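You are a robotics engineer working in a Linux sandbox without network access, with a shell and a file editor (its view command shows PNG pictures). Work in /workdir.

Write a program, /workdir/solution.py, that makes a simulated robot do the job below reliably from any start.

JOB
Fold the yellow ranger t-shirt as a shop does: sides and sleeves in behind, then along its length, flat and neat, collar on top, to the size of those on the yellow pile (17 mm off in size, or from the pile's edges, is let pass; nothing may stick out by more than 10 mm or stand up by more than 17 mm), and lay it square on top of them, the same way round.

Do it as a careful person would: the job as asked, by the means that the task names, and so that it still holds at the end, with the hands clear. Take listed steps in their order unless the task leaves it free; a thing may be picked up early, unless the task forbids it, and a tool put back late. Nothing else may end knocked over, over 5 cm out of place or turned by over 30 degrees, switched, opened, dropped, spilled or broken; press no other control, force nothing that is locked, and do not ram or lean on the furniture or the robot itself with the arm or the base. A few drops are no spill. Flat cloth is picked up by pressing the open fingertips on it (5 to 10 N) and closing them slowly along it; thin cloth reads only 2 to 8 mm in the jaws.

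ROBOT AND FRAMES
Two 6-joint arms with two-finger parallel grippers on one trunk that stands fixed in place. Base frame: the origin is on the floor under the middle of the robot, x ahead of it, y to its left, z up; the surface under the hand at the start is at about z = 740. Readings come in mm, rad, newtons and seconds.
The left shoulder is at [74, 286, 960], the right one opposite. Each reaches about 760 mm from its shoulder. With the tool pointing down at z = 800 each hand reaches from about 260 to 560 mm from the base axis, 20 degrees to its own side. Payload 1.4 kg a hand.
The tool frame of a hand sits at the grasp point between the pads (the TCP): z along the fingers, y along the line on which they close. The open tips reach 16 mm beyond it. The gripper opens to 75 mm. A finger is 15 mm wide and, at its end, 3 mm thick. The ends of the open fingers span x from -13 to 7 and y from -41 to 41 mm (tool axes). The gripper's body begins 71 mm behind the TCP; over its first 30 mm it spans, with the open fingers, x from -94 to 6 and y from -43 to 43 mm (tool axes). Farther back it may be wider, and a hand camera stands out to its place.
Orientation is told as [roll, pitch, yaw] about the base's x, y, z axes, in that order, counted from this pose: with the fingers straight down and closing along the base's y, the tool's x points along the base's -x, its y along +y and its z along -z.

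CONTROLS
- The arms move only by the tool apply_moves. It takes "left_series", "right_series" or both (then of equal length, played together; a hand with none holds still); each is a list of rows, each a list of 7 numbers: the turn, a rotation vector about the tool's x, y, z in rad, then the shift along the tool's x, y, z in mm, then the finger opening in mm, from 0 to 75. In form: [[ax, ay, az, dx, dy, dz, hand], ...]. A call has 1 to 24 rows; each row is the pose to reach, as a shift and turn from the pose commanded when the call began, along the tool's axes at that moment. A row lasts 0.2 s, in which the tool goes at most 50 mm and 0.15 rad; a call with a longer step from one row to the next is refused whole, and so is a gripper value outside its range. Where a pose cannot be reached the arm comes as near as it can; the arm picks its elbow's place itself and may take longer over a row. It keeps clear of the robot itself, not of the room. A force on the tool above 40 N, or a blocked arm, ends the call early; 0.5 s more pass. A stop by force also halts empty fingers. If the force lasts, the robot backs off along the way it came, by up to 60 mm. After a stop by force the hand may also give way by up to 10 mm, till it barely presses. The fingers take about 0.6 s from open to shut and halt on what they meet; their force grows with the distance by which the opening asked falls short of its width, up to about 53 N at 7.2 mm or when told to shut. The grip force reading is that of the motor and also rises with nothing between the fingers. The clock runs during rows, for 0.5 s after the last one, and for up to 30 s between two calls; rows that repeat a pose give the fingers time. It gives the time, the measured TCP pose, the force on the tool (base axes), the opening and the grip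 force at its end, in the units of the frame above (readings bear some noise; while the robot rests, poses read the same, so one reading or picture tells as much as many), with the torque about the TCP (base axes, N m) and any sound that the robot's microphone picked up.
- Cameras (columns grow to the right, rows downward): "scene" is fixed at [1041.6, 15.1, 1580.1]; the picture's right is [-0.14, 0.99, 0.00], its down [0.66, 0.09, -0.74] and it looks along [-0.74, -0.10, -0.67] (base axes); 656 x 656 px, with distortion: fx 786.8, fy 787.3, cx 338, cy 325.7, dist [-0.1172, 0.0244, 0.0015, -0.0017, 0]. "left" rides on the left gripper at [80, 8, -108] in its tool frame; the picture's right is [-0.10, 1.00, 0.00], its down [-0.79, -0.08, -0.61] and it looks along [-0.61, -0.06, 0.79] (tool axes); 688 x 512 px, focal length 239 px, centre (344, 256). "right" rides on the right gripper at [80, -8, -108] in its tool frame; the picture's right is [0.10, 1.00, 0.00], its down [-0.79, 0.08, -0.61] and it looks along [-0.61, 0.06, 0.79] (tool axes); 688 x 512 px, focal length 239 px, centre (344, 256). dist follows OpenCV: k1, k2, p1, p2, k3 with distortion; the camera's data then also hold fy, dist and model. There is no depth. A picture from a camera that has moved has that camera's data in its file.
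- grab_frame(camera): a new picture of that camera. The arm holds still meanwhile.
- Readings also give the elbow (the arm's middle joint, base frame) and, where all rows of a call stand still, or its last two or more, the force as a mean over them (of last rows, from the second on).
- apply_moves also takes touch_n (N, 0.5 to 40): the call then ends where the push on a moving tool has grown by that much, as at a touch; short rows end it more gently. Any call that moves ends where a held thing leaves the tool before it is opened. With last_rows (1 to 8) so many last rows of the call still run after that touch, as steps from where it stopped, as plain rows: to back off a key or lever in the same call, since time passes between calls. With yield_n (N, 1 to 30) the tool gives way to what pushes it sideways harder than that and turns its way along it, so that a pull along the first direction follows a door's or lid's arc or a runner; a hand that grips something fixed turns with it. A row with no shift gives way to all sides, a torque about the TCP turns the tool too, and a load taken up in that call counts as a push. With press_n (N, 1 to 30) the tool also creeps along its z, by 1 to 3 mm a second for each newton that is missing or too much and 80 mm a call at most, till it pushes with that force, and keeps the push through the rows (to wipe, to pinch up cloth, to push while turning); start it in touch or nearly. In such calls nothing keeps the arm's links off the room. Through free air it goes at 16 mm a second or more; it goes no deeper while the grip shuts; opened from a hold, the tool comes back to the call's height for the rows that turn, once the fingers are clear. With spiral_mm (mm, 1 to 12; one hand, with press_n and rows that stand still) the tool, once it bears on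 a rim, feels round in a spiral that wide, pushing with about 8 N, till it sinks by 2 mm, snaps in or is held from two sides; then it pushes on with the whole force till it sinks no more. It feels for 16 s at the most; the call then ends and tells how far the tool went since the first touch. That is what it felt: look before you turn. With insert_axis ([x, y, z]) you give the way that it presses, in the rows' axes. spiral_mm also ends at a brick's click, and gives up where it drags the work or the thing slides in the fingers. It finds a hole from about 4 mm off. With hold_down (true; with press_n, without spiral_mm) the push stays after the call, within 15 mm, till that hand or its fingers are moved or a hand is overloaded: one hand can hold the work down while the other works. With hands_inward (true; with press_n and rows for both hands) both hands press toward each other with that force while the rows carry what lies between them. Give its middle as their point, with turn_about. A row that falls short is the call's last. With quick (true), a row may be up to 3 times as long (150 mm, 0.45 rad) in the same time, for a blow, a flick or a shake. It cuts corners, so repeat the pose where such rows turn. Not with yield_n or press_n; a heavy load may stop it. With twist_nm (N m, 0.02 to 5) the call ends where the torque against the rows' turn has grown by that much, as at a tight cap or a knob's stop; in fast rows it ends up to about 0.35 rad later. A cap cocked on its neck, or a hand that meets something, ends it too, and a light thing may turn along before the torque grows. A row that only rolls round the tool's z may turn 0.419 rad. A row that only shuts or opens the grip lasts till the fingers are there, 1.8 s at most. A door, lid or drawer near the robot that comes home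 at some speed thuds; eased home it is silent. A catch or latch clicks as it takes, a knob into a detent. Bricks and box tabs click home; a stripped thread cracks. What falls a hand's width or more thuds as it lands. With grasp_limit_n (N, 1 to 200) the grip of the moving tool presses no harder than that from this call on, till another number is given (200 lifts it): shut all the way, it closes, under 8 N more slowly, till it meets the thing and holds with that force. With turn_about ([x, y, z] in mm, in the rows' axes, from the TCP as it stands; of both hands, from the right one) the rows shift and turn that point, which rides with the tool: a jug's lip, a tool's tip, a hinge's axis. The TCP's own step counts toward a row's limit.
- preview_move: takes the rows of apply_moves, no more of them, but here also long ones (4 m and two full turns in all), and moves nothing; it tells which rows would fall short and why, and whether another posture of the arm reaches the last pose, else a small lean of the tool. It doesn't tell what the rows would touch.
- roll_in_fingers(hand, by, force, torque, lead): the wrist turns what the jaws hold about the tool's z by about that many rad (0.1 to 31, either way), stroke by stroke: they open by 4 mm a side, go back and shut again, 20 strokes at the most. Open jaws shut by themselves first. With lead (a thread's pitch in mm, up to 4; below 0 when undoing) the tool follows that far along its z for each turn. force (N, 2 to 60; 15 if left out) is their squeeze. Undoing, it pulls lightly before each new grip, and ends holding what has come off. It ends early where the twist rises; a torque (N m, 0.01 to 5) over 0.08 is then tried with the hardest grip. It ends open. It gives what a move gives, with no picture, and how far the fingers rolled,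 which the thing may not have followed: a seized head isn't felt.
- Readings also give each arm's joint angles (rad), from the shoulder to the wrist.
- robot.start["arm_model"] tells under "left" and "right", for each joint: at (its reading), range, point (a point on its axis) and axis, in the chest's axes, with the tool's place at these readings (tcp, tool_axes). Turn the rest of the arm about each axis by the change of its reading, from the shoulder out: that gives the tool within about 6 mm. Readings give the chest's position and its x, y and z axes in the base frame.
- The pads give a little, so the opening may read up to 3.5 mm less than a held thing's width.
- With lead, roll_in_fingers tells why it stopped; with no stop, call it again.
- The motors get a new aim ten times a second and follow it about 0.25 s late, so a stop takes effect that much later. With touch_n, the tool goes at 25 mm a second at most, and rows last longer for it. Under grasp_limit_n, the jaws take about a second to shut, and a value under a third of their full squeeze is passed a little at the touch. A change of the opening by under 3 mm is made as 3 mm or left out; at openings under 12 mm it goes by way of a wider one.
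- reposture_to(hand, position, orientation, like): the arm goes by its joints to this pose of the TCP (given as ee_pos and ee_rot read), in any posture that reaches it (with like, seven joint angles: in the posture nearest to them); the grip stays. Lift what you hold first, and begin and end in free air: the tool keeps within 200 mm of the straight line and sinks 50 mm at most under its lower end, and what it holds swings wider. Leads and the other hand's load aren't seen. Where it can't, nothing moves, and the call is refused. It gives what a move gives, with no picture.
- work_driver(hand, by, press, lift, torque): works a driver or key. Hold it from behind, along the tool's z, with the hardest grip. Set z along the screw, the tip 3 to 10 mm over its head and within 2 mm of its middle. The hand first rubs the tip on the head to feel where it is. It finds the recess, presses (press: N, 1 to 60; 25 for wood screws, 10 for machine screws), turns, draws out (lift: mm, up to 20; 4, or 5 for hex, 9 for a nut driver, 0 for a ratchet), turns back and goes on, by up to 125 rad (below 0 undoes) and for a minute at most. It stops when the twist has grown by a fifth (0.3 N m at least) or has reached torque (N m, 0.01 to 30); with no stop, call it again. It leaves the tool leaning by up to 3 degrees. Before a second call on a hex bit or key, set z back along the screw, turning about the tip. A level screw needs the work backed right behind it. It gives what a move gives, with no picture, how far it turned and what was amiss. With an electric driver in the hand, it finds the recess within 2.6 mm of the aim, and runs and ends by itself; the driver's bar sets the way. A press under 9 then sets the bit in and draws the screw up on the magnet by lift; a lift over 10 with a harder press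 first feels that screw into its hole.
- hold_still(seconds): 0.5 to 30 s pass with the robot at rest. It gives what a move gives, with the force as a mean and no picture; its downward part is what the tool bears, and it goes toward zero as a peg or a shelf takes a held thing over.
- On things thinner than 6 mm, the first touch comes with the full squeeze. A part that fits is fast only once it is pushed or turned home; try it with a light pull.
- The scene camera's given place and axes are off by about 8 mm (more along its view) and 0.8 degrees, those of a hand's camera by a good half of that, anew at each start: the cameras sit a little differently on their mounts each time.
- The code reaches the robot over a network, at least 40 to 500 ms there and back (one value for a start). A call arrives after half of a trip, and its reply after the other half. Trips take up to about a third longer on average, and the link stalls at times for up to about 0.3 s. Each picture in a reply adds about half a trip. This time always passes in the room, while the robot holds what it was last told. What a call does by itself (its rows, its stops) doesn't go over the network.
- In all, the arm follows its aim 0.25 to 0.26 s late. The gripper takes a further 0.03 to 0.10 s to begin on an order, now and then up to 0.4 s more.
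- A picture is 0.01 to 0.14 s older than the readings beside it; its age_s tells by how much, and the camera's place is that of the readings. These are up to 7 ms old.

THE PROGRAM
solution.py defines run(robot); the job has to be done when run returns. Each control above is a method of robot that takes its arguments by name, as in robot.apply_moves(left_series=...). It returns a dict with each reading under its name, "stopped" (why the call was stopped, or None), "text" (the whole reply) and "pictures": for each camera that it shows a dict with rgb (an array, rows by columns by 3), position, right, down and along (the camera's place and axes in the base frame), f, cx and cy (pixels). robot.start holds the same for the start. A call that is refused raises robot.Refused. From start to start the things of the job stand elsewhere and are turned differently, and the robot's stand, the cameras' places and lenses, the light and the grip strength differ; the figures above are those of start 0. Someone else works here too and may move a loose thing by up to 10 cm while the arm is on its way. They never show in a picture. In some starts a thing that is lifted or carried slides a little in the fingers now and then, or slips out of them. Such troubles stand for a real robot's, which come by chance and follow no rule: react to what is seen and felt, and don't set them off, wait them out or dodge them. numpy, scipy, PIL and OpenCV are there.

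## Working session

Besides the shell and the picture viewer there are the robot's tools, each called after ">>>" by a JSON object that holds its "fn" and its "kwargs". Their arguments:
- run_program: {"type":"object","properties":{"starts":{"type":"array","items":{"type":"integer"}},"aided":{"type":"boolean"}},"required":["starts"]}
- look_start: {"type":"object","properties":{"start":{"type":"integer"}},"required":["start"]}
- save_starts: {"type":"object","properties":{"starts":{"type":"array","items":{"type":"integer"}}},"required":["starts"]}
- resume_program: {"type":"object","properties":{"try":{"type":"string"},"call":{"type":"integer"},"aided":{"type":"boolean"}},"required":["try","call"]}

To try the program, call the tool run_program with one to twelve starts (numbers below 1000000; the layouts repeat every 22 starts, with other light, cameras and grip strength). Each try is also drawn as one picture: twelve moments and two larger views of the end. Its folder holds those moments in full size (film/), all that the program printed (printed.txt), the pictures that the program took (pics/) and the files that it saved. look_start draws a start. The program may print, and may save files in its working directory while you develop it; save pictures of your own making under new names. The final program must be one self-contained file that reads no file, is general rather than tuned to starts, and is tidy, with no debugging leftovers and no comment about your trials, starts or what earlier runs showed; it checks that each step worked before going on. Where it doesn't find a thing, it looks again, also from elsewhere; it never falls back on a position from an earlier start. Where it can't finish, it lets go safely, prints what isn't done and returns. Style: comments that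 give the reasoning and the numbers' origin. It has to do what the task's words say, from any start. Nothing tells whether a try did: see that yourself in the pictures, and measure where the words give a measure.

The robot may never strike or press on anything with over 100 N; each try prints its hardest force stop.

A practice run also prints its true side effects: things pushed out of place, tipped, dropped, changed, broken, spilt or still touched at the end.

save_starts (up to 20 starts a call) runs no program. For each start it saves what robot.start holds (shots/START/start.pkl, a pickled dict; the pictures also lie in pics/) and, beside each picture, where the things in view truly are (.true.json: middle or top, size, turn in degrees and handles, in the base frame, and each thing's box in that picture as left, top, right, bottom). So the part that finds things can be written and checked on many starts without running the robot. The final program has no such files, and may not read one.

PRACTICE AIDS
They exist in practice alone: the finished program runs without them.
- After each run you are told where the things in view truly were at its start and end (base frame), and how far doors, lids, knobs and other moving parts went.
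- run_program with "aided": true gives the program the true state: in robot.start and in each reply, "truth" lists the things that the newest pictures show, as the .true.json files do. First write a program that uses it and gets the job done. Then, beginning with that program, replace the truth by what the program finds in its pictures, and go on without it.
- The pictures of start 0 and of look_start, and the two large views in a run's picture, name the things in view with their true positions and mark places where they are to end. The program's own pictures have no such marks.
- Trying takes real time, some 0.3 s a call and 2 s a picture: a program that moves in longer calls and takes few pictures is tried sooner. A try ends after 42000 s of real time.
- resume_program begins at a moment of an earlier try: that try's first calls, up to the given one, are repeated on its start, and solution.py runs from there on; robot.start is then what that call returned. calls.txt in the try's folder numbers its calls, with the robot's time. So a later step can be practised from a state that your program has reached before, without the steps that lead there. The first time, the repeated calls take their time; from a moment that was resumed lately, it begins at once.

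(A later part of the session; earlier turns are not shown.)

```bash
cd /workdir && sed -n 228,400p src/d_job.py
```

```text
        self.shirt = shirt
        # A finger may hide part of the crease, so the points nearest to each end are taken.
        self.crease = np.array([-np.median(crease[np.argsort(abs(crease[:, 0] - a))[:45], 1]) for a in (70, 340)])
        self.sleeve_tip = sleeve[sleeve[:, 1] > sleeve[:, 1].max() - 4].mean(0)
        out_of_shape = cKDTree(q).query(SPREAD.points[SPREAD.points[:, 1] > 30])[0].max()
        D.say('after S', shirt, 'seen', seen, 'first', np.round(self.crease), 'tip', self.sleeve_tip.round(), 'OUT', round(out_of_shape))  #dev
        return out_of_shape

    def turn_over(self):
        """Pick the shirt up along one fold line and lay it down on its face: that side ends behind."""
        rig, grips = self.rig, self.approach_shirt()
        side, hem_hand, collar_hand = self.side, self.hem_hand, self.collar_hand
        # The near hand leans out of the way of the other arm.
        k, aside = grips[hem_hand], side * self.shirt.v * rad(35)
        self.pinch_up(hem_hand, k, 46)
        rig.go({hem_hand: [hem_hand.station(hem_hand.key[:2], TABLE + 15, k[3], k[4:] + aside)]})
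        k = grips[collar_hand]
        rig.jump(collar_hand, collar_hand.station(k[:2], TABLE + 60, k[3], k[4:]))
        self.pinch_up(collar_hand, k, 46)
        self.lay_face_down(grips, -side * self.shirt.v, aside)

    def see_it_flat(self):
        """Measure the turned shirt, and lay it again while it is wrinkled."""
        # Flat, its outline is under 20 mm out of shape. Wrinkles do less harm than giving up, so the last limit is wide.
        for tries, limit in enumerate((24, 24, 45)):
            if tries:
                self.lay_again()
            if self.measure_turned() < limit and (abs(self.crease - 92) < 28).all():
                return
        raise Failed('the shirt did not come to lie flat on its face')

    def lay_again(self):
        """Hang the turned shirt up by its crease, so that its wrinkles fall out, and lay it down anew."""
        rig, shirt, back = self.rig, self.shirt, self.side * self.shirt.v
        edges = {hand: shirt.at(a, -self.side * b)
                 for hand, a, b in zip((self.hem_hand, self.collar_hand), (40, 390), self.crease)}

        def stations(inside, heights):
            return {hand: hand.station(edge + inside * back, heights[hand], shirt.angle) for hand, edge in edges.items()}

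        # The crease lies too far out for a level pinch, so two fingertips draw it nearer first.
        rig.bring(stations(20, dict.fromkeys(edges, TABLE + 60)))
        heights = rig.touch_down(stations(20, dict.fromkeys(edges, TABLE + 3)), load=10, opening=13)
        rig.go({hand: [k] for hand, k in stations(125, heights).items()}, speed=120)
        rig.go({hand: [k] for hand, k in stations(115, dict.fromkeys(edges, TABLE + 60)).items()})
        self.shirt = Frame(shirt.origin + 85 * back, shirt.angle)
        grips = {}
        for hand, edge in edges.items():
            edge = edge + 100 * back
            edge = edge - (rig.view(hand).edge_beyond(edge, -back, TABLE + 2, reach=60) or 0) * back
            D.say('edge', hand.name, (edge - edges[hand]) @ back)  #dev
            k = hand.station(edge + 6 * back, TABLE + 1, shirt.angle, back * rad(3), level=True)
            self.pinch_up(hand, k, 38, back)
            grips[hand] = moved(k, 19 * back)
        self.lay_face_down(grips, back, 0)

    def fold_second_side(self):
        """Fold the near side and its sleeve over the back, to the width of the pile's shirts."""
        rig, side, shirt, tip = self.rig, self.side, self.shirt, self.sleeve_tip
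        out = side * shirt.v
        folds = np.clip(FOLDED[1] - self.crease - [5, 2], 80, 110)
        edges = {self.hem_hand: shirt.at(35, side * 166), self.collar_hand: shirt.at(tip[0] - 10, side * (tip[1] - 8))}
        held, yaws = {}, {self.hem_hand: shirt.angle, self.collar_hand: shirt.angle - side * np.pi}
        rig.bring({hand: hand.station(edge - 10 * out, TABLE + 60, yaws[hand]) for hand, edge in edges.items()})
        for hand, edge in edges.items():
            offset = rig.view(hand).edge_beyond(edge, out, TABLE)
            D.say('edge', hand.name, offset)  #dev
            # No more than 30 mm of the edge go into the jaws: so short a piece springs flat again.
            held[hand] = edge + ((offset or 0) - 30) * out
            self.pinch_up(hand, hand.station(held[hand] + 20 * out, TABLE, yaws[hand], level=True), 40, -out, least=1.5)
        ways = {}
        # Each hand goes over a flattened half circle round the fold, so that the cloth stays slack.
        for (hand, xy), fold, rest in zip(held.items(), folds, (4, 9)):
            a, b = shirt.local(xy) * [1, side]
            radius = b - fold
            ways[hand] = [hand.station(shirt.at(a, side * (fold + radius * np.cos(np.pi * s) + 4 * s)),
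                                       TABLE + rest * s + (0.6 * radius + 8) * np.sin(np.pi * s), yaws[hand])
                          for s in np.linspace(0.2, 1, 8)]
        if not rig.carry(ways, speed=120):
            rig.release(rig.hands, out, sweep=22)
            raise Slipped('the side slipped out of the fingers')
        rig.release(rig.hands, -out, sweep=22)

    def swing_round(self):
        """Slide the strip round under two fingertips, till the collar points at the robot."""
        rig, side = self.rig, self.side
        strip = self.measure_strip()
        D.name('B')  #dev
        if VARS.get('STOP') == 'B': raise Failed('stop')  #dev
        # The cloth lags some 10 degrees behind the fingers.
        angle, lag = rad(186) * side, rad(10) * side
        goal = np.array([460, max(38 + 7 * side, self.work_y - 22)])

        def ends(s, heights):
            now = Frame(strip.at(215, 0) * (1 - s) + goal * s, strip.angle + (angle - strip.angle) * s)
            stretch = 4 * min(4 * s, 1)
            collar, hem = self.collar_hand, self.hem_hand
            return {collar: collar.station(now.at(160 + stretch, 0), heights[collar], now.angle - side * np.pi,
                                           (0, -side * rad(15) * s)),
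                    hem: hem.station(now.at(-180 - stretch, 0), heights[hem],
                                     strip.angle - side * np.pi / 2 + (angle - strip.angle) * 0.7 * s)}

        stations = ends(0, {self.collar_hand: TABLE + 6, self.hem_hand: TABLE + 2})
        rig.bring({hand: moved(k, z=60) for hand, k in stations.items()})
        heights = rig.touch_down(stations, load=10, opening=13)
        steps = [ends(s, heights) for s in np.linspace(0.1, 1, 10)]
        rig.go({hand: [step[hand] for step in steps] for hand in rig.hands}, speed=120)
        rig.go({hand: [hand.within_reach(moved(hand.key, z=70))] for hand in rig.hands})
        self.shirt = Frame(goal - 215 * unit(angle - lag), angle - lag)

    def find_hem(self, strip):
        """Where the middle of the hem has been drawn to, in the strip's frame."""
        views = [self.rig.view(hand) for hand in self.rig.hands]
        D.name('halfH')  #dev
        seen = [view.edge_beyond(strip.at(130, 0), -strip.u, TABLE, reach=70) for view in views]
        if seen == [None, None]:
            raise Failed('the hem is not to be seen')
        a = 130 - np.mean([offset for offset in seen if offset is not None])
        # Each hand sees the corner on its own side from nearly straight above.
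        corners = []
        for view in views:
            q = strip.local(view.outline(TABLE + 3)[0]) * [1, -view.hand.side]
            near = (abs(q - [a, 90]) < [18, 50]).all(1)
            corners.append(np.percentile(q[near, 1], 95) if near.sum() > 9 else strip.width / 2)
        D.say('drawn', seen, a, corners)  #dev
        return a, (corners[1] - corners[0]) / 2

    def fold_in_half(self):
        """Take the shoulders and lay them over onto the hem."""
        rig = self.rig
        strip = self.measure_strip()
        D.name('R')  #dev
        ahead = wrap(strip.angle - np.pi)
        W = D.var('W', 20)  #dev
        spread = {hand: np.clip(abs(strip.side_at(380, -hand.side)), strip.width / 2 - 8, 100) - 16 for hand in rig.hands}

        def station(hand, a, z, level=False, wider=W, tilt=0, aside=0):
            # The hands stand side by side only if they lean apart. In the air they
            # aim wider, as the soft arms give way before the cloth between them is taut.
            return hand.station(strip.at(a, aside - hand.side * (spread[hand] + wider)), z, ahead - hand.side * np.pi / 2,
                                hand.side * strip.v * rad(33) + strip.u * rad(tilt), level)

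        def shoulder(hand):
            # A sleeve's fold may cut across the corner; then the grip moves in toward the collar.
            view = rig.view(hand)
            for spread[hand] in np.linspace(spread[hand], 62, 5):
                a = 425 + view.cloth_beyond(strip.at(425, -hand.side * spread[hand]), strip.u, TABLE + 2)
                if a > 412:
                    break
            D.say('edge', hand.name, a, spread[hand])  #dev
            return np.clip(a, 400, 440)

        held, empty = {}, rig.hands
        rig.bring({hand: station(hand, 425, TABLE + 60) for hand in rig.hands})
        # One fingertip lands on the shoulder, the other on the table, some 3 mm lower.
        # The hand's true tilt is known to a few degrees only, so further tries vary it.
        for dip, depth in ((4, 32), (8, 34), (1, 38), (6, 42), (3, 48))[rig.slips:]:
            held.update({hand: shoulder(hand) - depth for hand in empty})
            rig.pinch({hand: station(hand, held[hand] + 20, TABLE + 1, level=True, wider=0, tilt=-dip) for hand in empty}, 40, -strip.u)
            empty = [hand for hand in empty if hand.gap < 1.4]
            if not empty:
                break
            rig.play({hand: [(hand.key, 40)] * 2 for hand in empty})
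            rig.go({hand: [moved(hand.key, z=30), station(hand, 425, TABLE + 60)] for hand in empty})
        else:
            raise Failed('the fingers got no hold of the shoulders')
        D.extra(rig, 'pinched')  #dev
        # Lifting draws the strip nearer, so that the hem comes well within reach. Then the hands go
        # over at 95 mm: higher up a sleeve can hang free and swing out, lower they shove the hem along.
        way = ((25, 85), (85, 170), (45, 140), (0, 105), (-60, 95), (-130, 98))
        if not rig.carry({hand: [station(hand, a + da, TABLE + z) for da, z in way] for hand, a in held.items()}, speed=120):
            rig.release(rig.hands, strip.u, sweep=22, opening=30)
            raise Slipped('a shoulder slipped out of the fingers')
```

```bash
cd /workdir && cat src/a_geom.py src/b_vision.py
```

```text
import re
from itertools import product, takewhile

import cv2
import numpy as np
from scipy import ndimage
from scipy.optimize import least_squares
from scipy.spatial import cKDTree
from scipy.spatial.transform import Rotation
from scipy.stats import theilslopes

# Lengths are mm and angles rad, in the base frame. A place on the shirt is
# (a, b): a from the hem toward the collar, b to the left of the middle line.
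# With both sides in, the shirt is a "strip"; folded in half as well, a "packet".

HANDS = ('left', 'right')
SIDE = {'left': 1, 'right': -1}
UP = np.array([0, 0, 1.0])
TABLE = 743.0       # height of the fingertips on one flat shirt on the table
PILE_TOP = 802.0    # three folded shirts of 21 mm on the table
FOLDED = np.array([229.0, 189.0])   # length and width of a shirt on the pile
PRINT_AT = -27.5    # a pile shirt's print, from its middle toward the collar
FOLD_LINE = 100     # b of the first fold: half the folded width, and 5 for the bend
HELD_AT = 147       # a packet is carried this far from its fold, just short of the hem under it

# Half the outline of the spread shirt, from the middle of the hem round to the
# back of the neck, measured in the hand cameras' pictures.
HALF_SHIRT = np.array([(0, 0), (0, 166.4), (264, 167), (248, 204), (342, 264), (399, 166),
                       (438, 66), (450, 55), (441, 39), (436, 14), (435, 0)], float)
SHIRT = np.vstack([HALF_SHIRT[1:], (HALF_SHIRT[1:-1] * [1, -1])[::-1]])

rad = np.radians


class Failed(Exception):
    """A step did not work and cannot be made good."""


class Slipped(Failed):
    """Cloth left the fingers and has been laid back, so that the step can begin anew."""


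# ------------------------------------------------------------------ geometry

def unit(angle):
    return np.array([np.cos(angle), np.sin(angle)])


def perp(u):
    return np.array([-u[1], u[0]])


def bearing(u):
    return np.arctan2(u[1], u[0])


def wrap(angle):
    return (angle + np.pi) % (2 * np.pi) - np.pi


def norm(x):
    return np.linalg.norm(x, axis=-1)


def turn(vector):
    """Rotation matrix of a rotation vector."""
    return cv2.Rodrigues(np.asarray(vector, float))[0]


def turn_vector(matrix):
    return Rotation.from_matrix(matrix).as_rotvec()


class Frame:
    """An origin and a direction in the table's plane."""

    def __init__(self, origin, angle):
        self.origin, self.angle = np.array(origin, float), float(angle)
        self.u = unit(angle)
        self.v = perp(self.u)

    def at(self, a, b):
        return self.origin + a * self.u + b * self.v

    def local(self, points):
        return (points - self.origin) @ np.array([self.u, self.v]).T

    def world(self, points):
        return self.origin + points @ np.array([self.u, self.v])

    def __repr__(self): return '(%.0f,%.0f %.1f)' % (*self.origin, np.degrees(self.angle))  #dev


def between(start, end, share):
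    """The frame part of the way along the circular arc from one frame to another."""
    swing = wrap(end.angle - start.angle)
    chord = Frame((0, 0), (share - 1) * swing / 2).world(end.origin - start.origin)
    length = share * np.sinc(share * swing / 2 / np.pi) / np.sinc(swing / 2 / np.pi)
    return Frame(start.origin + length * chord, start.angle + share * swing)


# ---------------------------------------------------------------- kinematics
# A "station" of a hand is [x, y, z, yaw, lean x, lean y]: the point between the
# fingertips, the hand's turn about the vertical, and the angle and direction in
# which the fingers point away from straight down. Stations interpolate linearly.
# The link lengths and joint ranges are those of robot.start["arm_model"].

STRAIGHT_DOWN = np.diag([-1.0, 1, -1])
TIPS = np.array([-1.0, 0, 16])          # between the fingertips, in tool axes
WRIST = np.array([-44.1, 0, -166.3])    # where the last two axes meet, in tool axes
BASE = {hand: np.array([60.0, 300 * SIDE[hand]]) for hand in HANDS}   # first axes
BEAM_EDGE = np.array([165.0, 845])      # x and z of the trunk's upper front edge
UPPER_ARM, FOREARM, WRIST_LINK, SHOULDER_OUT, SHOULDER_Z = 264.0, 252.2, 74.0, 20.0, 960.0


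def pose_of(k):
    R = turn([k[5], -k[4], 0]) @ turn([0, 0, k[3]]) @ STRAIGHT_DOWN
    return k[:3] - R @ TIPS, R


def station_of(p, R, yaw_near=0.0):
    z = R[:, 2]
    across = max(norm(z[:2]), 1e-9)
    lean = z[:2] / across * np.arctan2(across, -z[2])
    yaw = bearing((turn([lean[1], -lean[0], 0]).T @ R @ STRAIGHT_DOWN)[:, 0])
    return np.r_[p + R @ TIPS, yaw_near + wrap(yaw - yaw_near), lean]


def moved(k, xy=(0, 0), z=0.0):
    return k + np.r_[xy, z, 0, 0, 0]


def posture(hand, p, R):
    """Elbow-up solution: the arm's stretch, its joint angles, their axes and points on these."""
    wrist, z = p + R @ WRIST, R[:, 2]
    azimuth = bearing(wrist[:2] - BASE[hand])
    out, across = np.r_[unit(azimuth), 0], np.r_[perp(unit(azimuth)), 0]
    link = z - (z @ across) * across
    link /= norm(link)
    shoulder = np.r_[BASE[hand], SHOULDER_Z] + SHOULDER_OUT * out
    pitch_point = wrist - WRIST_LINK * link
    span = pitch_point - shoulder
    stretch = norm(span)
    at_shoulder = np.arccos(np.clip((UPPER_ARM**2 + stretch**2 - FOREARM**2) / (2 * UPPER_ARM * stretch), -1, 1))
    at_elbow = np.arccos(np.clip((UPPER_ARM**2 + FOREARM**2 - stretch**2) / (2 * UPPER_ARM * FOREARM), -1, 1))
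    q2 = np.arctan2(span @ out, span[2]) - at_shoulder
    q3 = np.pi - at_elbow + 0.24        # the forearm is cranked by 0.24 rad
    q4 = np.arctan2(link @ out, link[2]) % (2 * np.pi) - q2 - q3
    swing = np.cross(across, link)
    q6 = np.arctan2(np.cross(swing, R[:, 0]) @ z, swing @ R[:, 0])
    elbow = shoulder + UPPER_ARM * (np.sin(q2) * out + np.cos(q2) * UP)
    return (stretch, np.array([azimuth, q2, q3, q4, np.arcsin(z @ across), q6]),
            np.array([UP, across, across, across, swing, z]),
            np.array([shoulder - SHOULDER_OUT * out, shoulder, elbow, pitch_point, wrist, wrist]))


def displaced(p, R, axes, points, error):
    """The tool's pose when the joints stand off their readings by small offsets.

    The readings are trimmed so that a hand that points straight down in front of its
    shoulder is where it reads: a fixed shift cancels the wrist's offsets there."""
    spin = axes * error[:6, None]
    trim = error[13:16] - error[3:6] @ TRIMMED[3:]
    return p + np.cross(spin, p - points).sum(0) + trim, turn(spin.sum(0)) @ R


def tool_travel(p, R):
    """How the tool of the left arm moves with each joint, in mm a rad."""
    axes, points = posture('left', p, R)[2:]
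    return np.cross(axes, p - points)


TRIMMED = tool_travel(np.array([400.0, 300, 780]), STRAIGHT_DOWN)


# -------------------------------------------------------------------- vision

def colour_masks(rgb):
    """The smoothed picture, and where it shows cloth and bare table.

    Yellow cloth and its green print lack blue, which tells them from the grey
    table in any light; orange wood lacks green as well."""
    image = cv2.GaussianBlur(rgb.astype(np.float32), (0, 0), 0.8) + 2
    r, g, b = np.moveaxis(image, 2, 0)
    cloth = (b < 0.62 * g) & (g > 0.66 * r) & (g > 30)
    cloth = cv2.morphologyEx(cloth.astype(np.uint8), cv2.MORPH_OPEN, np.ones((3, 3), np.uint8)) > 0
    bare = (b > 0.7 * g) & (g > 0.75 * np.median(g[cloth] if cloth.any() else g))
    return image, cloth, bare


def cloth_edges(image, cloth):
    """Sub-pixel points where cloth borders on bare table, and their outward normals."""
    contours, _ = cv2.findContours(cloth.astype(np.uint8), cv2.RETR_EXTERNAL, cv2.CHAIN_APPROX_NONE)
    steps = np.arange(-4, 4.1, 0.5)
    points, normals = [np.zeros((0, 2))], [np.zeros((0, 2))]
    for contour in contours:
        if cv2.contourArea(contour) < 300:
            continue
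        line = ndimage.gaussian_filter1d(contour[:, 0].astype(float), 2, axis=0, mode='wrap')
        along = np.roll(line, -2, 0) - np.roll(line, 2, 0)
        out = along[:, ::-1] * [-1, 1] / (norm(along)[:, None] + 1e-9)
        probe = line[:, None] + steps[:, None] * out[:, None]
        g, b = (ndimage.map_coordinates(image[..., c], [probe[..., 1], probe[..., 0]], order=1, mode='nearest')
                for c in (1, 2))
        yellow = g - b
        inner, outer = yellow[:, :3].mean(1), yellow[:, -3:].mean(1)
        # Outside must lie table, not the picture's border or a dark finger.
        good = (((probe > 1) & (probe < np.array(cloth.shape[::-1]) - 2)).all((1, 2))
                & (g[:, -1] > 0.62 * g[:, 0]) & (b[:, -1] > 0.66 * g[:, -1]) & (inner - outer > 12))
        share = np.clip((yellow - outer[:, None]) / (inner - outer + 1e-6)[:, None], 0, 1)
        points.append((line + (share.sum(1) * 0.5 - 3.8)[:, None] * out)[good])
        normals.append(out[good])
    return np.vstack(points), np.vstack(normals)


class View:
    """One picture of a hand camera, with what is needed to lay it onto a level plane."""

    def __init__(self, hand, picture):
        self.hand = hand
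        self.focal, self.centre = picture['f'], np.array([picture['cx'], picture['cy']])
        place, axes = camera_pose(picture)
        R = axes @ hand.mount[1].T
        self.tool = (place - R @ hand.mount[0], R)
        self.joints = posture(hand.name, *self.tool)[2:]
        self.image, self.cloth, self.bare = colour_masks(picture['rgb'])
        self.edge, self.outward = cloth_edges(self.image, self.cloth)

    def camera(self, error=None):
        """Place, axes and focal length of the camera, put right by the hand's errors."""
        e = self.hand.error if error is None else error
        p, R = displaced(*self.tool, *self.joints, e)
        return (p + R @ (self.hand.mount[0] + e[6:9]), R @ self.hand.mount[1] @ turn(e[9:12]),
                self.focal * (1 + e[12]))

    def on_plane(self, pixels, z, error=None):
        place, axes, focal = self.camera(error)
        rays = np.c_[(pixels - self.centre) / focal, np.ones(len(pixels))] @ axes.T
        return place[:2] + rays[:, :2] * ((z - place[2]) / np.minimum(rays[:, 2], -1e-3))[:, None]

    def pixels(self, xy, z):
        place, axes, focal = self.camera()
        q = (np.concatenate([xy, np.full_like(xy[..., :1], z)], -1) - place) @ axes
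        return q[..., :2] / np.maximum(q[..., 2:], 1) * focal + self.centre

    def sample(self, layer, xy, z):
        at = self.pixels(xy, z).astype(np.float32)
        return cv2.remap(layer.astype(np.float32), at[..., 0], at[..., 1], cv2.INTER_LINEAR)

    def outline(self, z):
        """The cloth's edge on the plane z: points, outward normals and a pixel's size in mm."""
        points = self.on_plane(self.edge, z)
        along = self.on_plane(self.edge + self.outward[:, ::-1] * [-1, 1], z) - points
        out = self.on_plane(self.edge + self.outward, z) - points
        normals = along[:, ::-1] * [-1, 1] / (norm(along)[:, None] + 1e-9)
        size = (normals * out).sum(1)
        return points, normals * np.sign(size)[:, None], np.abs(size)

    def edge_beyond(self, xy, outward, z, reach=30):
        """How far the cloth's edge lies from a point in the direction outward, or None."""
        points, normals, _ = self.outline(z)
        ahead, aside = Frame(xy, bearing(outward)).local(points).T
        near = (abs(ahead) < reach) & (abs(aside) < 7) & (normals @ outward > 0.3)
        return float(np.median(ahead[near])) if near.sum() >= 4 else None

    def cloth_beyond(self, xy, outward, z, reach=40):
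        """Like edge_beyond, from the colour alone: coarser, but it also sees into the hand's shadow."""
        line = xy + np.arange(-reach, reach)[:, None] * outward
        return float(self.sample(self.cloth, line[None], z).sum()) - reach

    def print_middle(self, xy, z):
        """The middle of the green print within a folded shirt's reach of a point, or None."""
        grid = xy + 2.0 * np.stack(np.mgrid[-70:71, -70:71], -1)
        green = self.sample(self.cloth & (self.image[..., 1] > 1.1 * self.image[..., 0]), grid, z) > 0.5
        return grid[green].mean(0) if green.sum() > 150 else None

    def fingertips(self):
        """Pixels of the two wide-open fingertips, or None."""
        light = self.image[..., :2].max(2)
        tips = []
        for x, y in np.round(self.tip_pixels(NO_ERROR)).astype(int):
            patch = light[y - 22:y + 40, x - 25:x + 26]
            dark, bright = np.percentile(patch, [8, 70])
            labels, count = ndimage.label(patch < dark + 0.35 * (bright - dark))
            if bright < 1.4 * dark or not labels[-1].any():
                return None
            rows, columns = np.nonzero(labels == np.bincount(labels[-1][labels[-1] > 0]).argmax())
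            if rows.min() == 0:
                return None
            tips.append([x - 25 + columns[rows <= rows.min() + 2].mean(), y - 22 + rows.min()])
        return np.array(tips)

    def tip_pixels(self, error):
        q = (OPEN_TIPS - self.hand.mount[0] - error[6:9]) @ (self.hand.mount[1] @ turn(error[9:12]))
        return q[:, :2] / q[:, 2:] * self.focal * (1 + error[12]) + self.centre


# The corners of the open fingertips that stand highest in the picture, in tool axes.
OPEN_TIPS = np.array([[3.0, -39.3, 16], [3.0, 39.3, 16]])

# Spread of a hand's errors: six joint offsets, the camera's shift and turn on its
# mount, its focal length, and a shift of the whole arm. They follow the stated
# tolerances: degrees in the wrist, millimetres and half a degree for the camera.
ERROR_SPREAD = np.r_[rad([0.8, 0.4, 0.5, 2.7, 1.5, 2.4]), 3, 3, 6, rad([0.3] * 3), 0.01, 2, 4, 2]
NO_ERROR = np.zeros(len(ERROR_SPREAD))


def camera_pose(picture):
    u, _, vt = np.linalg.svd(np.array([picture['right'], picture['down'], picture['along']]).T)
    return np.array(picture['position'], float), u @ vt


class Template:
    """An outline, clockwise seen from above, as dense points with outward normals."""

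    def __init__(self, corners):
        points, normals = [], []
        for a, b in zip(corners, np.roll(corners, -1, 0)):
            count = max(1, int(norm(b - a)))
            points.append(a + ((np.arange(count) + 0.5) / count)[:, None] * (b - a))
            normals.append(np.tile(perp(b - a) / norm(b - a), (count, 1)))
        self.corners, self.points, self.normals = corners, np.vstack(points), np.vstack(normals)
        # Normals count in the match, so that an edge is not taken for the one that faces it.
        self.tree = cKDTree(np.c_[self.points, 15 * self.normals])

    def match(self, frame, points, normals):
        """For edge points: the distance to the outline, and its nearest points and normals."""
        distance, index = self.tree.query(np.c_[frame.local(points), 15 * frame.local(normals + frame.origin)])
        return distance, self.points[index], self.normals[index]

    def fit(self, frame, points, normals, reach=(60, 40, 25, 15, 12, 12)):
        """Pull the frame onto the edge points; also gives the share of the outline that is seen there."""
        for limit in reach:
            distance, near, facing = self.match(frame, points, normals)
            use = distance < limit
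            if use.sum() < 30:
                return frame, 0.0
            q, n = frame.local(points[use]), facing[use]
            gap = ((q - near[use]) * n).sum(1)
            weight = 1 / np.sqrt(1 + (4 * gap / limit)**2)
            lever = (q[:, 0] * n[:, 1] - q[:, 1] * n[:, 0]) / 200
            A = np.c_[n, lever] * weight[:, None]
            da, db, swing = np.linalg.solve(A.T @ A + 0.3 * np.eye(3), A.T @ (gap * weight))
            frame = Frame(frame.at(da, db), frame.angle + swing / 200)
        return frame, float(np.mean(cKDTree(frame.local(points)).query(self.points)[0] < 8))

    def agreement(self, frame, points, normals):
        """The share of the edge points near the outline that lie right on it."""
        distance = self.match(frame, points, normals)[0]
        return float(np.sum(distance < 10) / max(np.sum(distance < 40), 30))

    def search(self, views, z, ignore=()):
        """The frame in which the outline best covers cloth and is ringed by table; and a score, 1 at best."""
        cell, corner, size = 8.0, np.array([-200.0, -1100]), 93
        grid = corner + cell * np.stack(np.mgrid[:170, :250], -1)
        evidence = np.zeros(grid.shape[:2], np.float32)
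        for view in views:
            evidence += view.sample(view.cloth.astype(int) - view.bare, grid, z)
        evidence = np.clip(evidence, -1, 1)
        for polygon in ignore:
            cv2.fillPoly(evidence, [np.round((polygon - corner) / cell)[:, ::-1].astype(np.int32)], 0)
        middle, best = self.points.mean(0), (-1, None)
        for angle in rad(np.arange(-180, 180, 6)):
            inside = np.zeros((size, size), np.float32)
            polygon = Frame((size // 2, size // 2), angle).world((self.corners - middle) / cell)
            cv2.fillPoly(inside, [np.round(polygon[:, ::-1]).astype(np.int32)], 1)
            kernel = 2 * inside - cv2.dilate(inside, np.ones((9, 9), np.uint8))
            score = cv2.filter2D(evidence, -1, kernel, borderType=cv2.BORDER_CONSTANT) / np.abs(kernel).sum()
            i = np.unravel_index(score.argmax(), score.shape)
            if score[i] > best[0]:
                best = (score[i], Frame(Frame(grid[i], angle).at(*-middle), angle))
        return best[1], float(best[0])


def calibrate(views, shirt):
    """Fit the shirt's frame and both hands' errors to all pictures of the spread shirt.

    The readings are off by degrees, which is centimetres on the table. The shirt is
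    a flat target of known outline, and the fingertips show how each camera is mounted."""
    hands = list({view.hand.name: view.hand for view in views}.values())
    tips = [view.fingertips() for view in views]
    for limit in (70, 35, 18, 12):
        matches = []
        for view in views:
            points, normals, size = (x[::3] for x in view.outline(TABLE))
            distance, near, facing = SPREAD.match(shirt, points, normals)
            use = (distance < limit) & (size < 8)
            matches.append((view.edge[::3][use], near[use], facing[use], size[use]))

        def unpack(x):
            return Frame(x[:2], x[2] / 200), {h.name: e * ERROR_SPREAD for h, e in zip(hands, x[3:].reshape(len(hands), -1))}

        def residuals(x):
            frame, errors = unpack(x)
            parts = []
            for view, tip, (pixels, near, facing, size) in zip(views, tips, matches):
                error = errors[view.hand.name]
                gap = ((frame.local(view.on_plane(pixels, TABLE, error)) - near) * facing).sum(1) / (size + 0.7)
                # Neighbouring edge points share their errors, hence the small weight.
                parts.append(0.4 * gap / (1 + (8 * gap / limit)**2)**0.25)
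                if tip is not None:
                    parts.append(np.tanh((view.tip_pixels(error) - tip).ravel() / 15) * 7)
            return np.concatenate(parts + [x[3:]])

        x = np.r_[shirt.origin, shirt.angle * 200, np.concatenate([h.error / ERROR_SPREAD for h in hands])]
        shirt, errors = unpack(least_squares(residuals, x, max_nfev=6).x)
        for hand in hands:
            hand.recalibrate(errors[hand.name])
    return shirt


class Oblong(Frame):
    """A roughly oblong outline. The frame sits in the middle of its rear edge."""

    def __init__(self, points, normals, angle):
        # Four times the normals' direction is the same on all four sides.
        angle += np.angle(np.exp(4j * (np.arctan2(normals[:, 1], normals[:, 0]) - angle)).sum()) / 4
        for _ in range(3):
            frame = Frame((0, 0), angle)
            q, n = frame.local(points), frame.local(normals)
            sides = [q[n @ facing > 0.8] for facing in ((-1, 0), (1, 0), (0, 1), (0, -1))]
            if min(map(len, sides)) < 15:
                raise Failed('the cloth does not show four edges')
            slopes = [theilslopes(*side[::max(1, len(side) // 60)].T[::-1])[0] for side in sides[2:]]
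            angle += np.mean(slopes)
        rear, front, left, right = (np.median(side[:, i // 2]) for i, side in enumerate(sides))
        super().__init__(frame.at(rear, (left + right) / 2), frame.angle)
        self.length, self.width = front - rear, left - right
        self.points, self.normals = self.local(points), n
        self.middle = Frame(self.at(self.length / 2, 0), self.angle)

    def side_at(self, a, side):
        """Where the left (side 1) or the right (side -1) edge runs at a."""
        near = (abs(self.points[:, 0] - a) < 30) & (side * self.normals[:, 1] > 0.7)
        return np.median(self.points[near, 1]) if near.sum() > 4 else side * self.width / 2

    def __repr__(self): return Frame.__repr__(self) + ' %.0f x %.0f' % (self.length, self.width)  #dev


SPREAD = Template(SHIRT)
ON_PILE = Template(np.array([(-1, 1), (1, 1), (1, -1), (-1, -1)]) * FOLDED / 2)
```

```bash
cd /workdir && cat src/dev.py; cat build.sh final.sh dev/ed.py; ls dev; ls
```

```text
import os, pickle, time, sys, traceback
class Dev:
    def __init__(s):
        s.log=open('log.txt','w'); s.t0=time.time(); s.pics=[]; s.t=0; s.truth=None; s.pile=None; s.P={}
        m=re.search(r'start(\d+)',os.getcwd()); s.start=int(m.group(1)) if m else -1
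    def say(s,*a): print('%5.1f w%4d'%(s.t,time.time()-s.t0),*a,file=s.log,flush=True)
    def who(s):
        n=[]; f=sys._getframe(2)
        while f and len(n)<2:
            if f.f_code.co_name not in('play','go','view','note','keep','<listcomp>','look'): n.append(f.f_code.co_name)
            f=f.f_back
        return '/'.join(n[::-1])
    def note(s,rig,hs):
        r=rig.reply; s.t=r['t']; f=lambda a:','.join('%d'%x for x in np.round(a))
        s.say(s.who(),'|',' | '.join('%s %s e %s F %s g %.1f'%(h.name[0],f(h.where()[:3]),f((h.where()-h.key)[:3]),f(r[h.name+'_wrist_force']),h.gap) for h in hs),(r['stopped'] or '')[:70],[l[:110] for l in r['text'].split('\n') if 'short' in l or 'sound' in l] or '')
    def keep(s,rig,hand,r,name=None,cam=None):
        cam=cam or hand.name; p=dict(r['pictures'][cam]); name=name or s.who().split('/')[-1]
        p['raw']={k:v for k,v in p.items() if k!='rgb'}; p['error']=hand.error.copy(); p['mount']=hand.mount; p['truth']=r.get('truth'); p['key']=hand.key.copy()
        if cam!='scene':
            v=View.__new__(View); v.hand=hand; v.focal=p['f']; c,A=camera_pose(p); R=A@hand.mount[1].T; v.tool=(c-R@hand.mount[0],R); v.joints=posture(hand.name,*v.tool)[2:]
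            c,A,f=v.camera(); p.update(position=c,right=A[:,0],down=A[:,1],along=A[:,2],f=f)
        s.pics.append((name,cam,p)); pickle.dump(s.pics,open('pics.pkl','wb'))
        for t in r.get('truth') or []:
            if 'ranger' in t['name']: s.truth=t
            if 'folded' in t['name'] and t['centre'][2]>785: s.pile=t
            if 'folded' in t['name']: s.P[int((t['centre'][2]-740)//21)]=t
    def shot(s,rig,name,*cams):
        for c in cams: s.keep(rig,rig.left if c=='left' else rig.right,rig.robot.grab_frame(camera=c),name,c)
        s.tell(name)
    def extra(s,rig,name):
        if VARS.get('SH'): s.shot(rig,name,'scene','left','right')
    def name(s,name):
        if name=='H': s.piles('home')
        s.pics[-1]=(name,)+s.pics[-1][1:]; pickle.dump(s.pics,open('pics.pkl','wb')); s.tell(name)
    def tell(s,name):
        t=s.truth; f=lambda a:str(np.array(a).astype(int).tolist()).replace(' ','')
        if t: s.say('TRUE',name,'top',t['top_z'],'c',f(t['centre']),'own',f(t['own_corners']),'neck',f(t['neck']),'hd',s.heading(t),'sides',f(s.sides(t)),'cor',f(np.array(t['corners'])[:,:2]),'pile',s.pile and (f(s.pile['centre']),s.pile['yaw']+90))
    def sides(s,t):
        c=np.array(t['corners'])[:,:2]; c=np.roll(c,-int(np.argmin(c.sum(1))),0); return norm(np.roll(c,-1,0)-c)
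    def heading(s,t):
        c=np.array(t['corners'])[:,:2]; e=np.roll(c,-1,0)-c; return round(np.degrees(np.angle(((e[:,0]+1j*e[:,1])**4).sum())/4),1)
    def bad(s,hand,path):
        k=min((k for k,_ in path),key=hand.slack); st,q,_,_=posture(hand.name,*hand.command(k)); v=[(502-st)/200,q[1]+1.4,2.95-q[2],1.48-abs(q[3]),1.98-abs(q[5])]
        s.say('PATH slack',hand.name[0],round(min(v),2),'s2346'[int(np.argmin(v))],k[:3].round(),np.degrees(k[3:]).round())
    def rear(s,rig,Q=None,plan=None):
        if s.truth is None: s.pile={'centre':[0,0],'yaw':0}; return plan
        t=s.truth; h=np.array(t['own_corners'])[:2,:2]; f=Frame((h.mean(0)+np.array(t['neck'][:2]))/2,bearing(h[0]-h[1]))
        if Q is not None: s.q=f.local(Q)
        return f.world(s.q)
    K=0.35
    def true_pile(s): return Frame(Frame(s.pile['centre'][:2],rad(s.pile['yaw']+90)).at(-111,0),rad(s.pile['yaw']+90))
    def true_packet(s,near):
        c=np.array(s.truth['corners'])[:,:2]; h=rad(s.heading(s.truth)); h=near+wrap(4*(h-near))/4; f=Frame((0,0),h); q=f.local(c); a=np.sort(q[:,0]); b=np.sort(q[:,1])
        return Frame(f.at(a[:2].mean(),b.mean()),h),a[2:].mean()-a[:2].mean(),b[2:].mean()-b[:2].mean()
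    def piles(s,name):
        if len(s.P)<3: return
        f=Frame(s.P[0]['centre'][:2],rad(s.P[0]['yaw']+90)); s.say('PILE',name,f,*[(*f.local(np.array(s.P[i]['centre'][:2])).round().astype(int).tolist(),int(s.P[i]['yaw']-s.P[0]['yaw'])) for i in(1,2)])
    def rel(s):
        if s.truth is None: return
        N=s.true_pile(); t,l,w=s.true_packet(N.angle); s.say('REL nose',N.local(t.origin).round(),'neck',N.local(np.array(s.truth['neck'][:2])).round(),'turn',round(np.degrees(t.angle-N.angle),1),'size',round(l),round(w),'top',s.truth['top_z'])
    def placed(s,job,name):
        pile=job.pile; hand=job.rig.right; job.rig.look(hand,pile.middle.origin,pile.angle+rad(75),370,PILE_TOP+14)
        s.pics[-1][2].update(pile=dict(pile.__dict__,middle=pile.middle.origin),packet=dict(job.packet.__dict__,middle=0)); s.name(name); s.rel()
        job.rig.go({hand:[hand.within_reach(moved(hand.key,-75*hand.outward(hand.key[:2])))]}); job.rig.view(hand); s.pics[-1]=(name+'2',)+s.pics[-1][1:]; pickle.dump(s.pics,open('pics.pkl','wb'))
    def patch(s,robot):
        if robot.start['t']>5: robot.start['pictures']=pickle.load(open('/workdir/shots/0/start.pkl','rb'))['pictures']
    def begin(s,robot,job):
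        s.V=s.start//22; old,s.first=s.resume(robot); s.job=old or job; return s.job
    def skip(s,step):
        n=step.__name__
        if s.first and n!=s.first: return True
        s.first=None
        if n in STEPS: s.save(s.job,n)
    def pick(s,*a): return a[s.V%len(a)]
    def save(s,job,step):
        F=lambda f:(type(f).__name__,{k:v for k,v in f.__dict__.items() if k!='middle'}); d={k:(('F',)+F(v) if isinstance(v,Frame) else ('H',v.name) if isinstance(v,Hand) else ('V',v)) for k,v in job.__dict__.items() if k not in('rig','views','first_views')}
        pickle.dump((d,[dict(h.__dict__) for h in job.rig.hands],s.t),open('state_%s.pkl'%step,'wb')); s.say('STATE',step)
    def resume(s,robot):
        t0=robot.start['t']
        if t0<5: return None,None
        import glob
        f=[f for f in sorted(glob.glob('/workdir/runs/*_start%d/state_*.pkl'%s.start)) if abs(pickle.load(open(f,'rb'))[2]-t0)<0.06][0]; s.say('RESUMED',f); s.t=t0
        d,hs,t=pickle.load(open(f,'rb')); job=Job.__new__(Job); rig=job.rig=Rig.__new__(Rig); rig.robot=robot; rig.reply=robot.start; rig.hands=[]; rig.slips=0
        for x in hs: h=Hand.__new__(Hand); h.__dict__=x; rig.hands.append(h)
        rig.left,rig.right=rig.hands; job.views=job.first_views=[]; s.V=int(re.search(r'(\d+)_start',os.getcwd()).group(1))-BASE_RUN
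        for k,v in d.items():
            if v[0]=='F': C=globals()[v[1]]; x=C.__new__(C); x.__dict__=v[2]; x.middle=Frame(x.at(getattr(x,'length',0)/2,0),x.angle)
            else: x=getattr(rig,v[1]) if v[0]=='H' else v[1]
            setattr(job,k,x)
        step=f.split('state_')[1][:-4]
        return job,step
    def var(s,name,default):
        v=VARS.get(name); v=default if v is None else v[s.V%len(v)]
        if name in VARS and name not in('STOP','Y','U'): s.say('VAR',name,v)
        return v
VARS={}; BASE_RUN=0; STEPS=['turn_over','see_it_flat','fold_second_side','swing_round','fold_in_half','smooth_out','bring_pile_near','lay_on_pile','pat_flat','put_pile_back']
D=Dev()
# build.sh main.py : development build
cd /workdir; cat src/a_geom.py src/b_vision.py src/c_rig.py src/dev.py "$@" > solution.py
# final.sh : the finished program, without development lines
cd /workdir; cat src/head.py src/a_geom.py src/b_vision.py src/c_rig.py src/d_job.py | grep -v '#dev$' | cat -s > /tmp/final_raw.py
python3 - <<'PY'
import re
s=open('/tmp/final_raw.py').read()
s=re.sub(r'\n\n+(?=(def |class |# -----))','\n\n\n',s)
s=re.sub(r'(# -----[^\n]*\n(?:#[^\n]*\n)*)\n\n',r'\1\n',s)
# two blank lines between the end of a definition and constants that follow it
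s=re.sub(r'(\n    [^\n]*\n)\n(?=[A-Z#])',r'\1\n\n',s)
open('/workdir/solution.py','w').write(s.rstrip()+'\n')
PY
class Ed:
    def __init__(e,p): e.p='/workdir/src/'+p; e.s=open(e.p).read()
    def rep(e,a,b):
        assert e.s.count(a)==1,(e.s.count(a),a); e.s=e.s.replace(a,b)
    def cut(e,a,b,new=''):
        i=e.s.index(a); j=e.s.index(b,i) if b else len(e.s); e.s=e.s[:i]+new+e.s[j:]
    def save(e): open(e.p,'w').write(e.s)
S.py
all2_left.png
all2_right.png
all_left.png
all_right.png
all_scene.png
ba.py
back.py
both.sh
cal.pkl
cal2.py
cor.py
cor2.py
crop.py
d_job_020.py
dock.py
e.py
ed.py
exp1.py
exp2.py
exp3.py
exp4.py
exp5.py
exp5a.py
exp6.py
fake.py
far.py
fr.py
fro.py
fro2.py
glob1.py
glob2.py
glob3.py
gs.py
held.py
hem.py
hm.py
hm2.py
hov.py
hp.py
hw.py
kin.py
last.py
lat.py
lay.py
ld.py
len.py
lg.sh
lib0.py
lib1.py
load.py
low.py
low2.py
low3.py
m.png
m1.png
m2.png
m3.png
mont.py
off.py
ortho.py
plan.py
q.sh
r.py
reach2.py
reach3.py
reach4.py
replay.py
s.py
sc.py
seq.py
sh.py
sides.py
slv.py
sp.py
src_err.py
st.py
stage.py
stiff.py
sum.sh
sv.py
t1.py
t2.py
t3.py
t4.py
t5.py
t6.py
t7.py
t8.py
tab.py
tab2.py
tab3.py
te.py
tr.sh
two.py
v.py
vis.py
xs.py
build.sh
callno.sh
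dev
final.sh
pics
res.sh
runs
shots
solution.py
src
start0
```

```bash
cd /workdir && cat dev/cal2.py; ls runs | tail -14; d=$(ls -d runs/056*start6072); head -60 $d/log.txt | cut -c1-200; sed -n 400,412p src/d_job.py
```

```text
import sys,pickle,numpy as np,cv2
M={}; exec(open('/workdir/src/a_geom.py').read()+open('/workdir/src/b_vision.py').read()+open('/workdir/src/c_rig.py').read(),M); globals().update(M)
np.set_printoptions(precision=1,suppress=True,linewidth=200)
def load(path,k):
    P=pickle.load(open(path+'/pics.pkl','rb'))[k:k+8]; st=pickle.load(open('/workdir/shots/0/start.pkl','rb')); hands={n:Hand(n,st) for n in HANDS}; V=[]
    for n,c,p in P: hands[c].mount=p['mount']; V.append(View(hands[c],dict(p['raw'],rgb=p['rgb'])))
    return hands,V
def rep(tag,shirt,V,hands):
    print(tag,shirt,np.array([SPREAD.agreement(shirt,*v.outline(TABLE)[:2]) for v in V]).round(2).tolist())
    for h in hands.values(): print('    ',h.name[0],h.error/ERROR_SPREAD)
if __name__=='__main__':
  for path,k in (('/tmp/rep_start6072',0),('/tmp/rep_start6072',16),('/tmp/rep_start6312',0),('/tmp/rep_start6312',8)):
    hands,V=load(path,k); s,sc=SPREAD.search(V[:2],TABLE); print(path,k,s,sc)
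    s=calibrate(V[:2],s); rep('two',s,V,hands); s=calibrate(V,s); rep('all',s,V,hands); s=calibrate(V,s); rep('again',s,V,hands)
054_start6145
055_start6145
056_start6145
056_start6289
056_start6312
056_start6343
056_start6371
056_start6400
056_start6461
056_start6479
056_start6490
056_start6513
056_start6574
056_start6587
            raise Slipped('a shoulder slipped out of the fingers')
        hem, astray = self.find_hem(strip)
        D.extra(rig, 'over')  #dev
        # The point at 384 comes to lie on the hem: that gives the pile's length, with the collar beyond the hem.
        # The collar has strayed sideways a third as far as the hem, and the hands make up the rest.
        way = ((70, 95, 3), (15, 53, 8), (0, 18, 10))
        rig.go({hand: [station(hand, hem + 384 - a + da, TABLE + z, tilt=tilt, aside=np.clip(astray, -22, 22) * 2 / 3)
                       for da, z, tilt in way] for hand, a in held.items()}, speed=120)
        D.extra(rig, 'down')  #dev
        rig.release(rig.hands, -strip.u, sweep=22, opening=30)
        D.extra(rig, 'free')  #dev
        self.shirt = Frame(strip.at(hem + 220, 0), ahead)
ls: cannot access 'runs/056*start6072': No such file or directory
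head: cannot open '/log.txt' for reading: No such file or directory
```

```bash
cd /workdir && for d in runs/056*; do echo $d $(grep -E " shirt \(|THERE" $d/log.txt | sed -E 's/.*(seen|THERE)/\1/' | cut -c1-60| tr '\n' ';'); done; cat dev/sp.py
```

```text
runs/056_start6145 seen 1.0 agree 0.9852724594992637;THERE 814 0.9938574938574939;
runs/056_start6289 seen 1.0 agree 0.9810126582278481;THERE 868 0.9297235023041475;
runs/056_start6312 seen 1.0 agree 0.4248633879781421;seen 1.0 agree 0.9845722300140253;THERE 850 0.9611764705882353;
runs/056_start6343 seen 1.0 agree 0.9851851851851852;THERE 777 0.9974259974259975;
runs/056_start6371 seen 1.0 agree 0.9856972586412396;THERE 791 1.0;
runs/056_start6400 seen 1.0 agree 0.4691358024691358;seen 1.0 agree 0.9666666666666667;THERE 832 0.9314903846153846;
runs/056_start6461 seen 1.0 agree 0.9849170437405732;THERE 972 0.9032921810699589;
runs/056_start6479 seen 1.0 agree 0.9746328437917223;THERE 750 0.9973333333333333;
runs/056_start6490 seen 1.0 agree 0.8509174311926605;THERE 906 0.7902869757174393;
runs/056_start6513 seen 1.0 agree 0.9822419533851277;THERE 801 1.0;
runs/056_start6574 seen 1.0 agree 0.9823609226594301;THERE 791 0.9696586599241467;
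runs/056_start6587 seen 1.0 agree 0.9835051546391752;THERE 766 0.9934725848563969;
import sys,glob,re,numpy as np
# sp.py BATCH... : spread of the hands in the half fold against the packet's true top
R=[]
for b in sys.argv[1:]:
  for d in sorted(glob.glob(f'/workdir/runs/{b}_start*')):
    try: T=open(d+'/log.txt').read(); H=T[T.index('STATE fold_in_half'):]; top=float(re.search(r'TRUE H top (\S+)',H)[1])
    except Exception: continue
    H=H[:H.index('TRUE H')]; L=[(m[1],np.array(eval(m[2])),np.array(eval(m[3])),np.array(eval(m[4])),float(m[5]),np.array(eval(m[6])),np.array(eval(m[7])),np.array(eval(m[8])),float(m[9])) for m in re.finditer(r'w *\d+ (\S+) \| l (\S+) e (\S+) F (\S+) g (\S+) \| r (\S+) e (\S+) F (\S+) g (\S+)',H)]
    P=[l for l in L if 'pinch' in l[0]]; i=[k for k,l in enumerate(L) if 'release' in l[0]]
    if len(P)<5 or not i: continue
    dn=L[i[0]-1]; ov=L[i[0]-2]; sp=lambda l:np.linalg.norm((l[1]-l[5])[:2]); side=re.search(r' side (-?1)',T); pat=re.findall(r'TRUE pat top (\S+)',T); Rt=re.search(r'TRUE R top (\S+)',H)
    e=re.findall(r'edge (?:left|right) (\S+)',H)
    print(b,d[-4:],'s',side and side[1].rjust(2),'touch %3d shut %3d over %3d down %3d  d %3d'%(sp(P[2]),sp(P[3]),sp(ov),sp(dn),sp(dn)-sp(P[2])),'Fy %3d %3d'%(dn[3][1],dn[7][1]),'g',dn[4],dn[8],'n',len(P)//5,'edge',*[x[:3] for x in e[:2]],'R',Rt and Rt[1][:3],'H',int(top),'pat',pat and pat[-1][:3])
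    R.append((sp(dn)-sp(P[2]),top,sp(P[2]),float(pat[-1]) if pat else np.nan))
R=np.array(R); print(np.corrcoef(R[:,:3].T).round(2))
```

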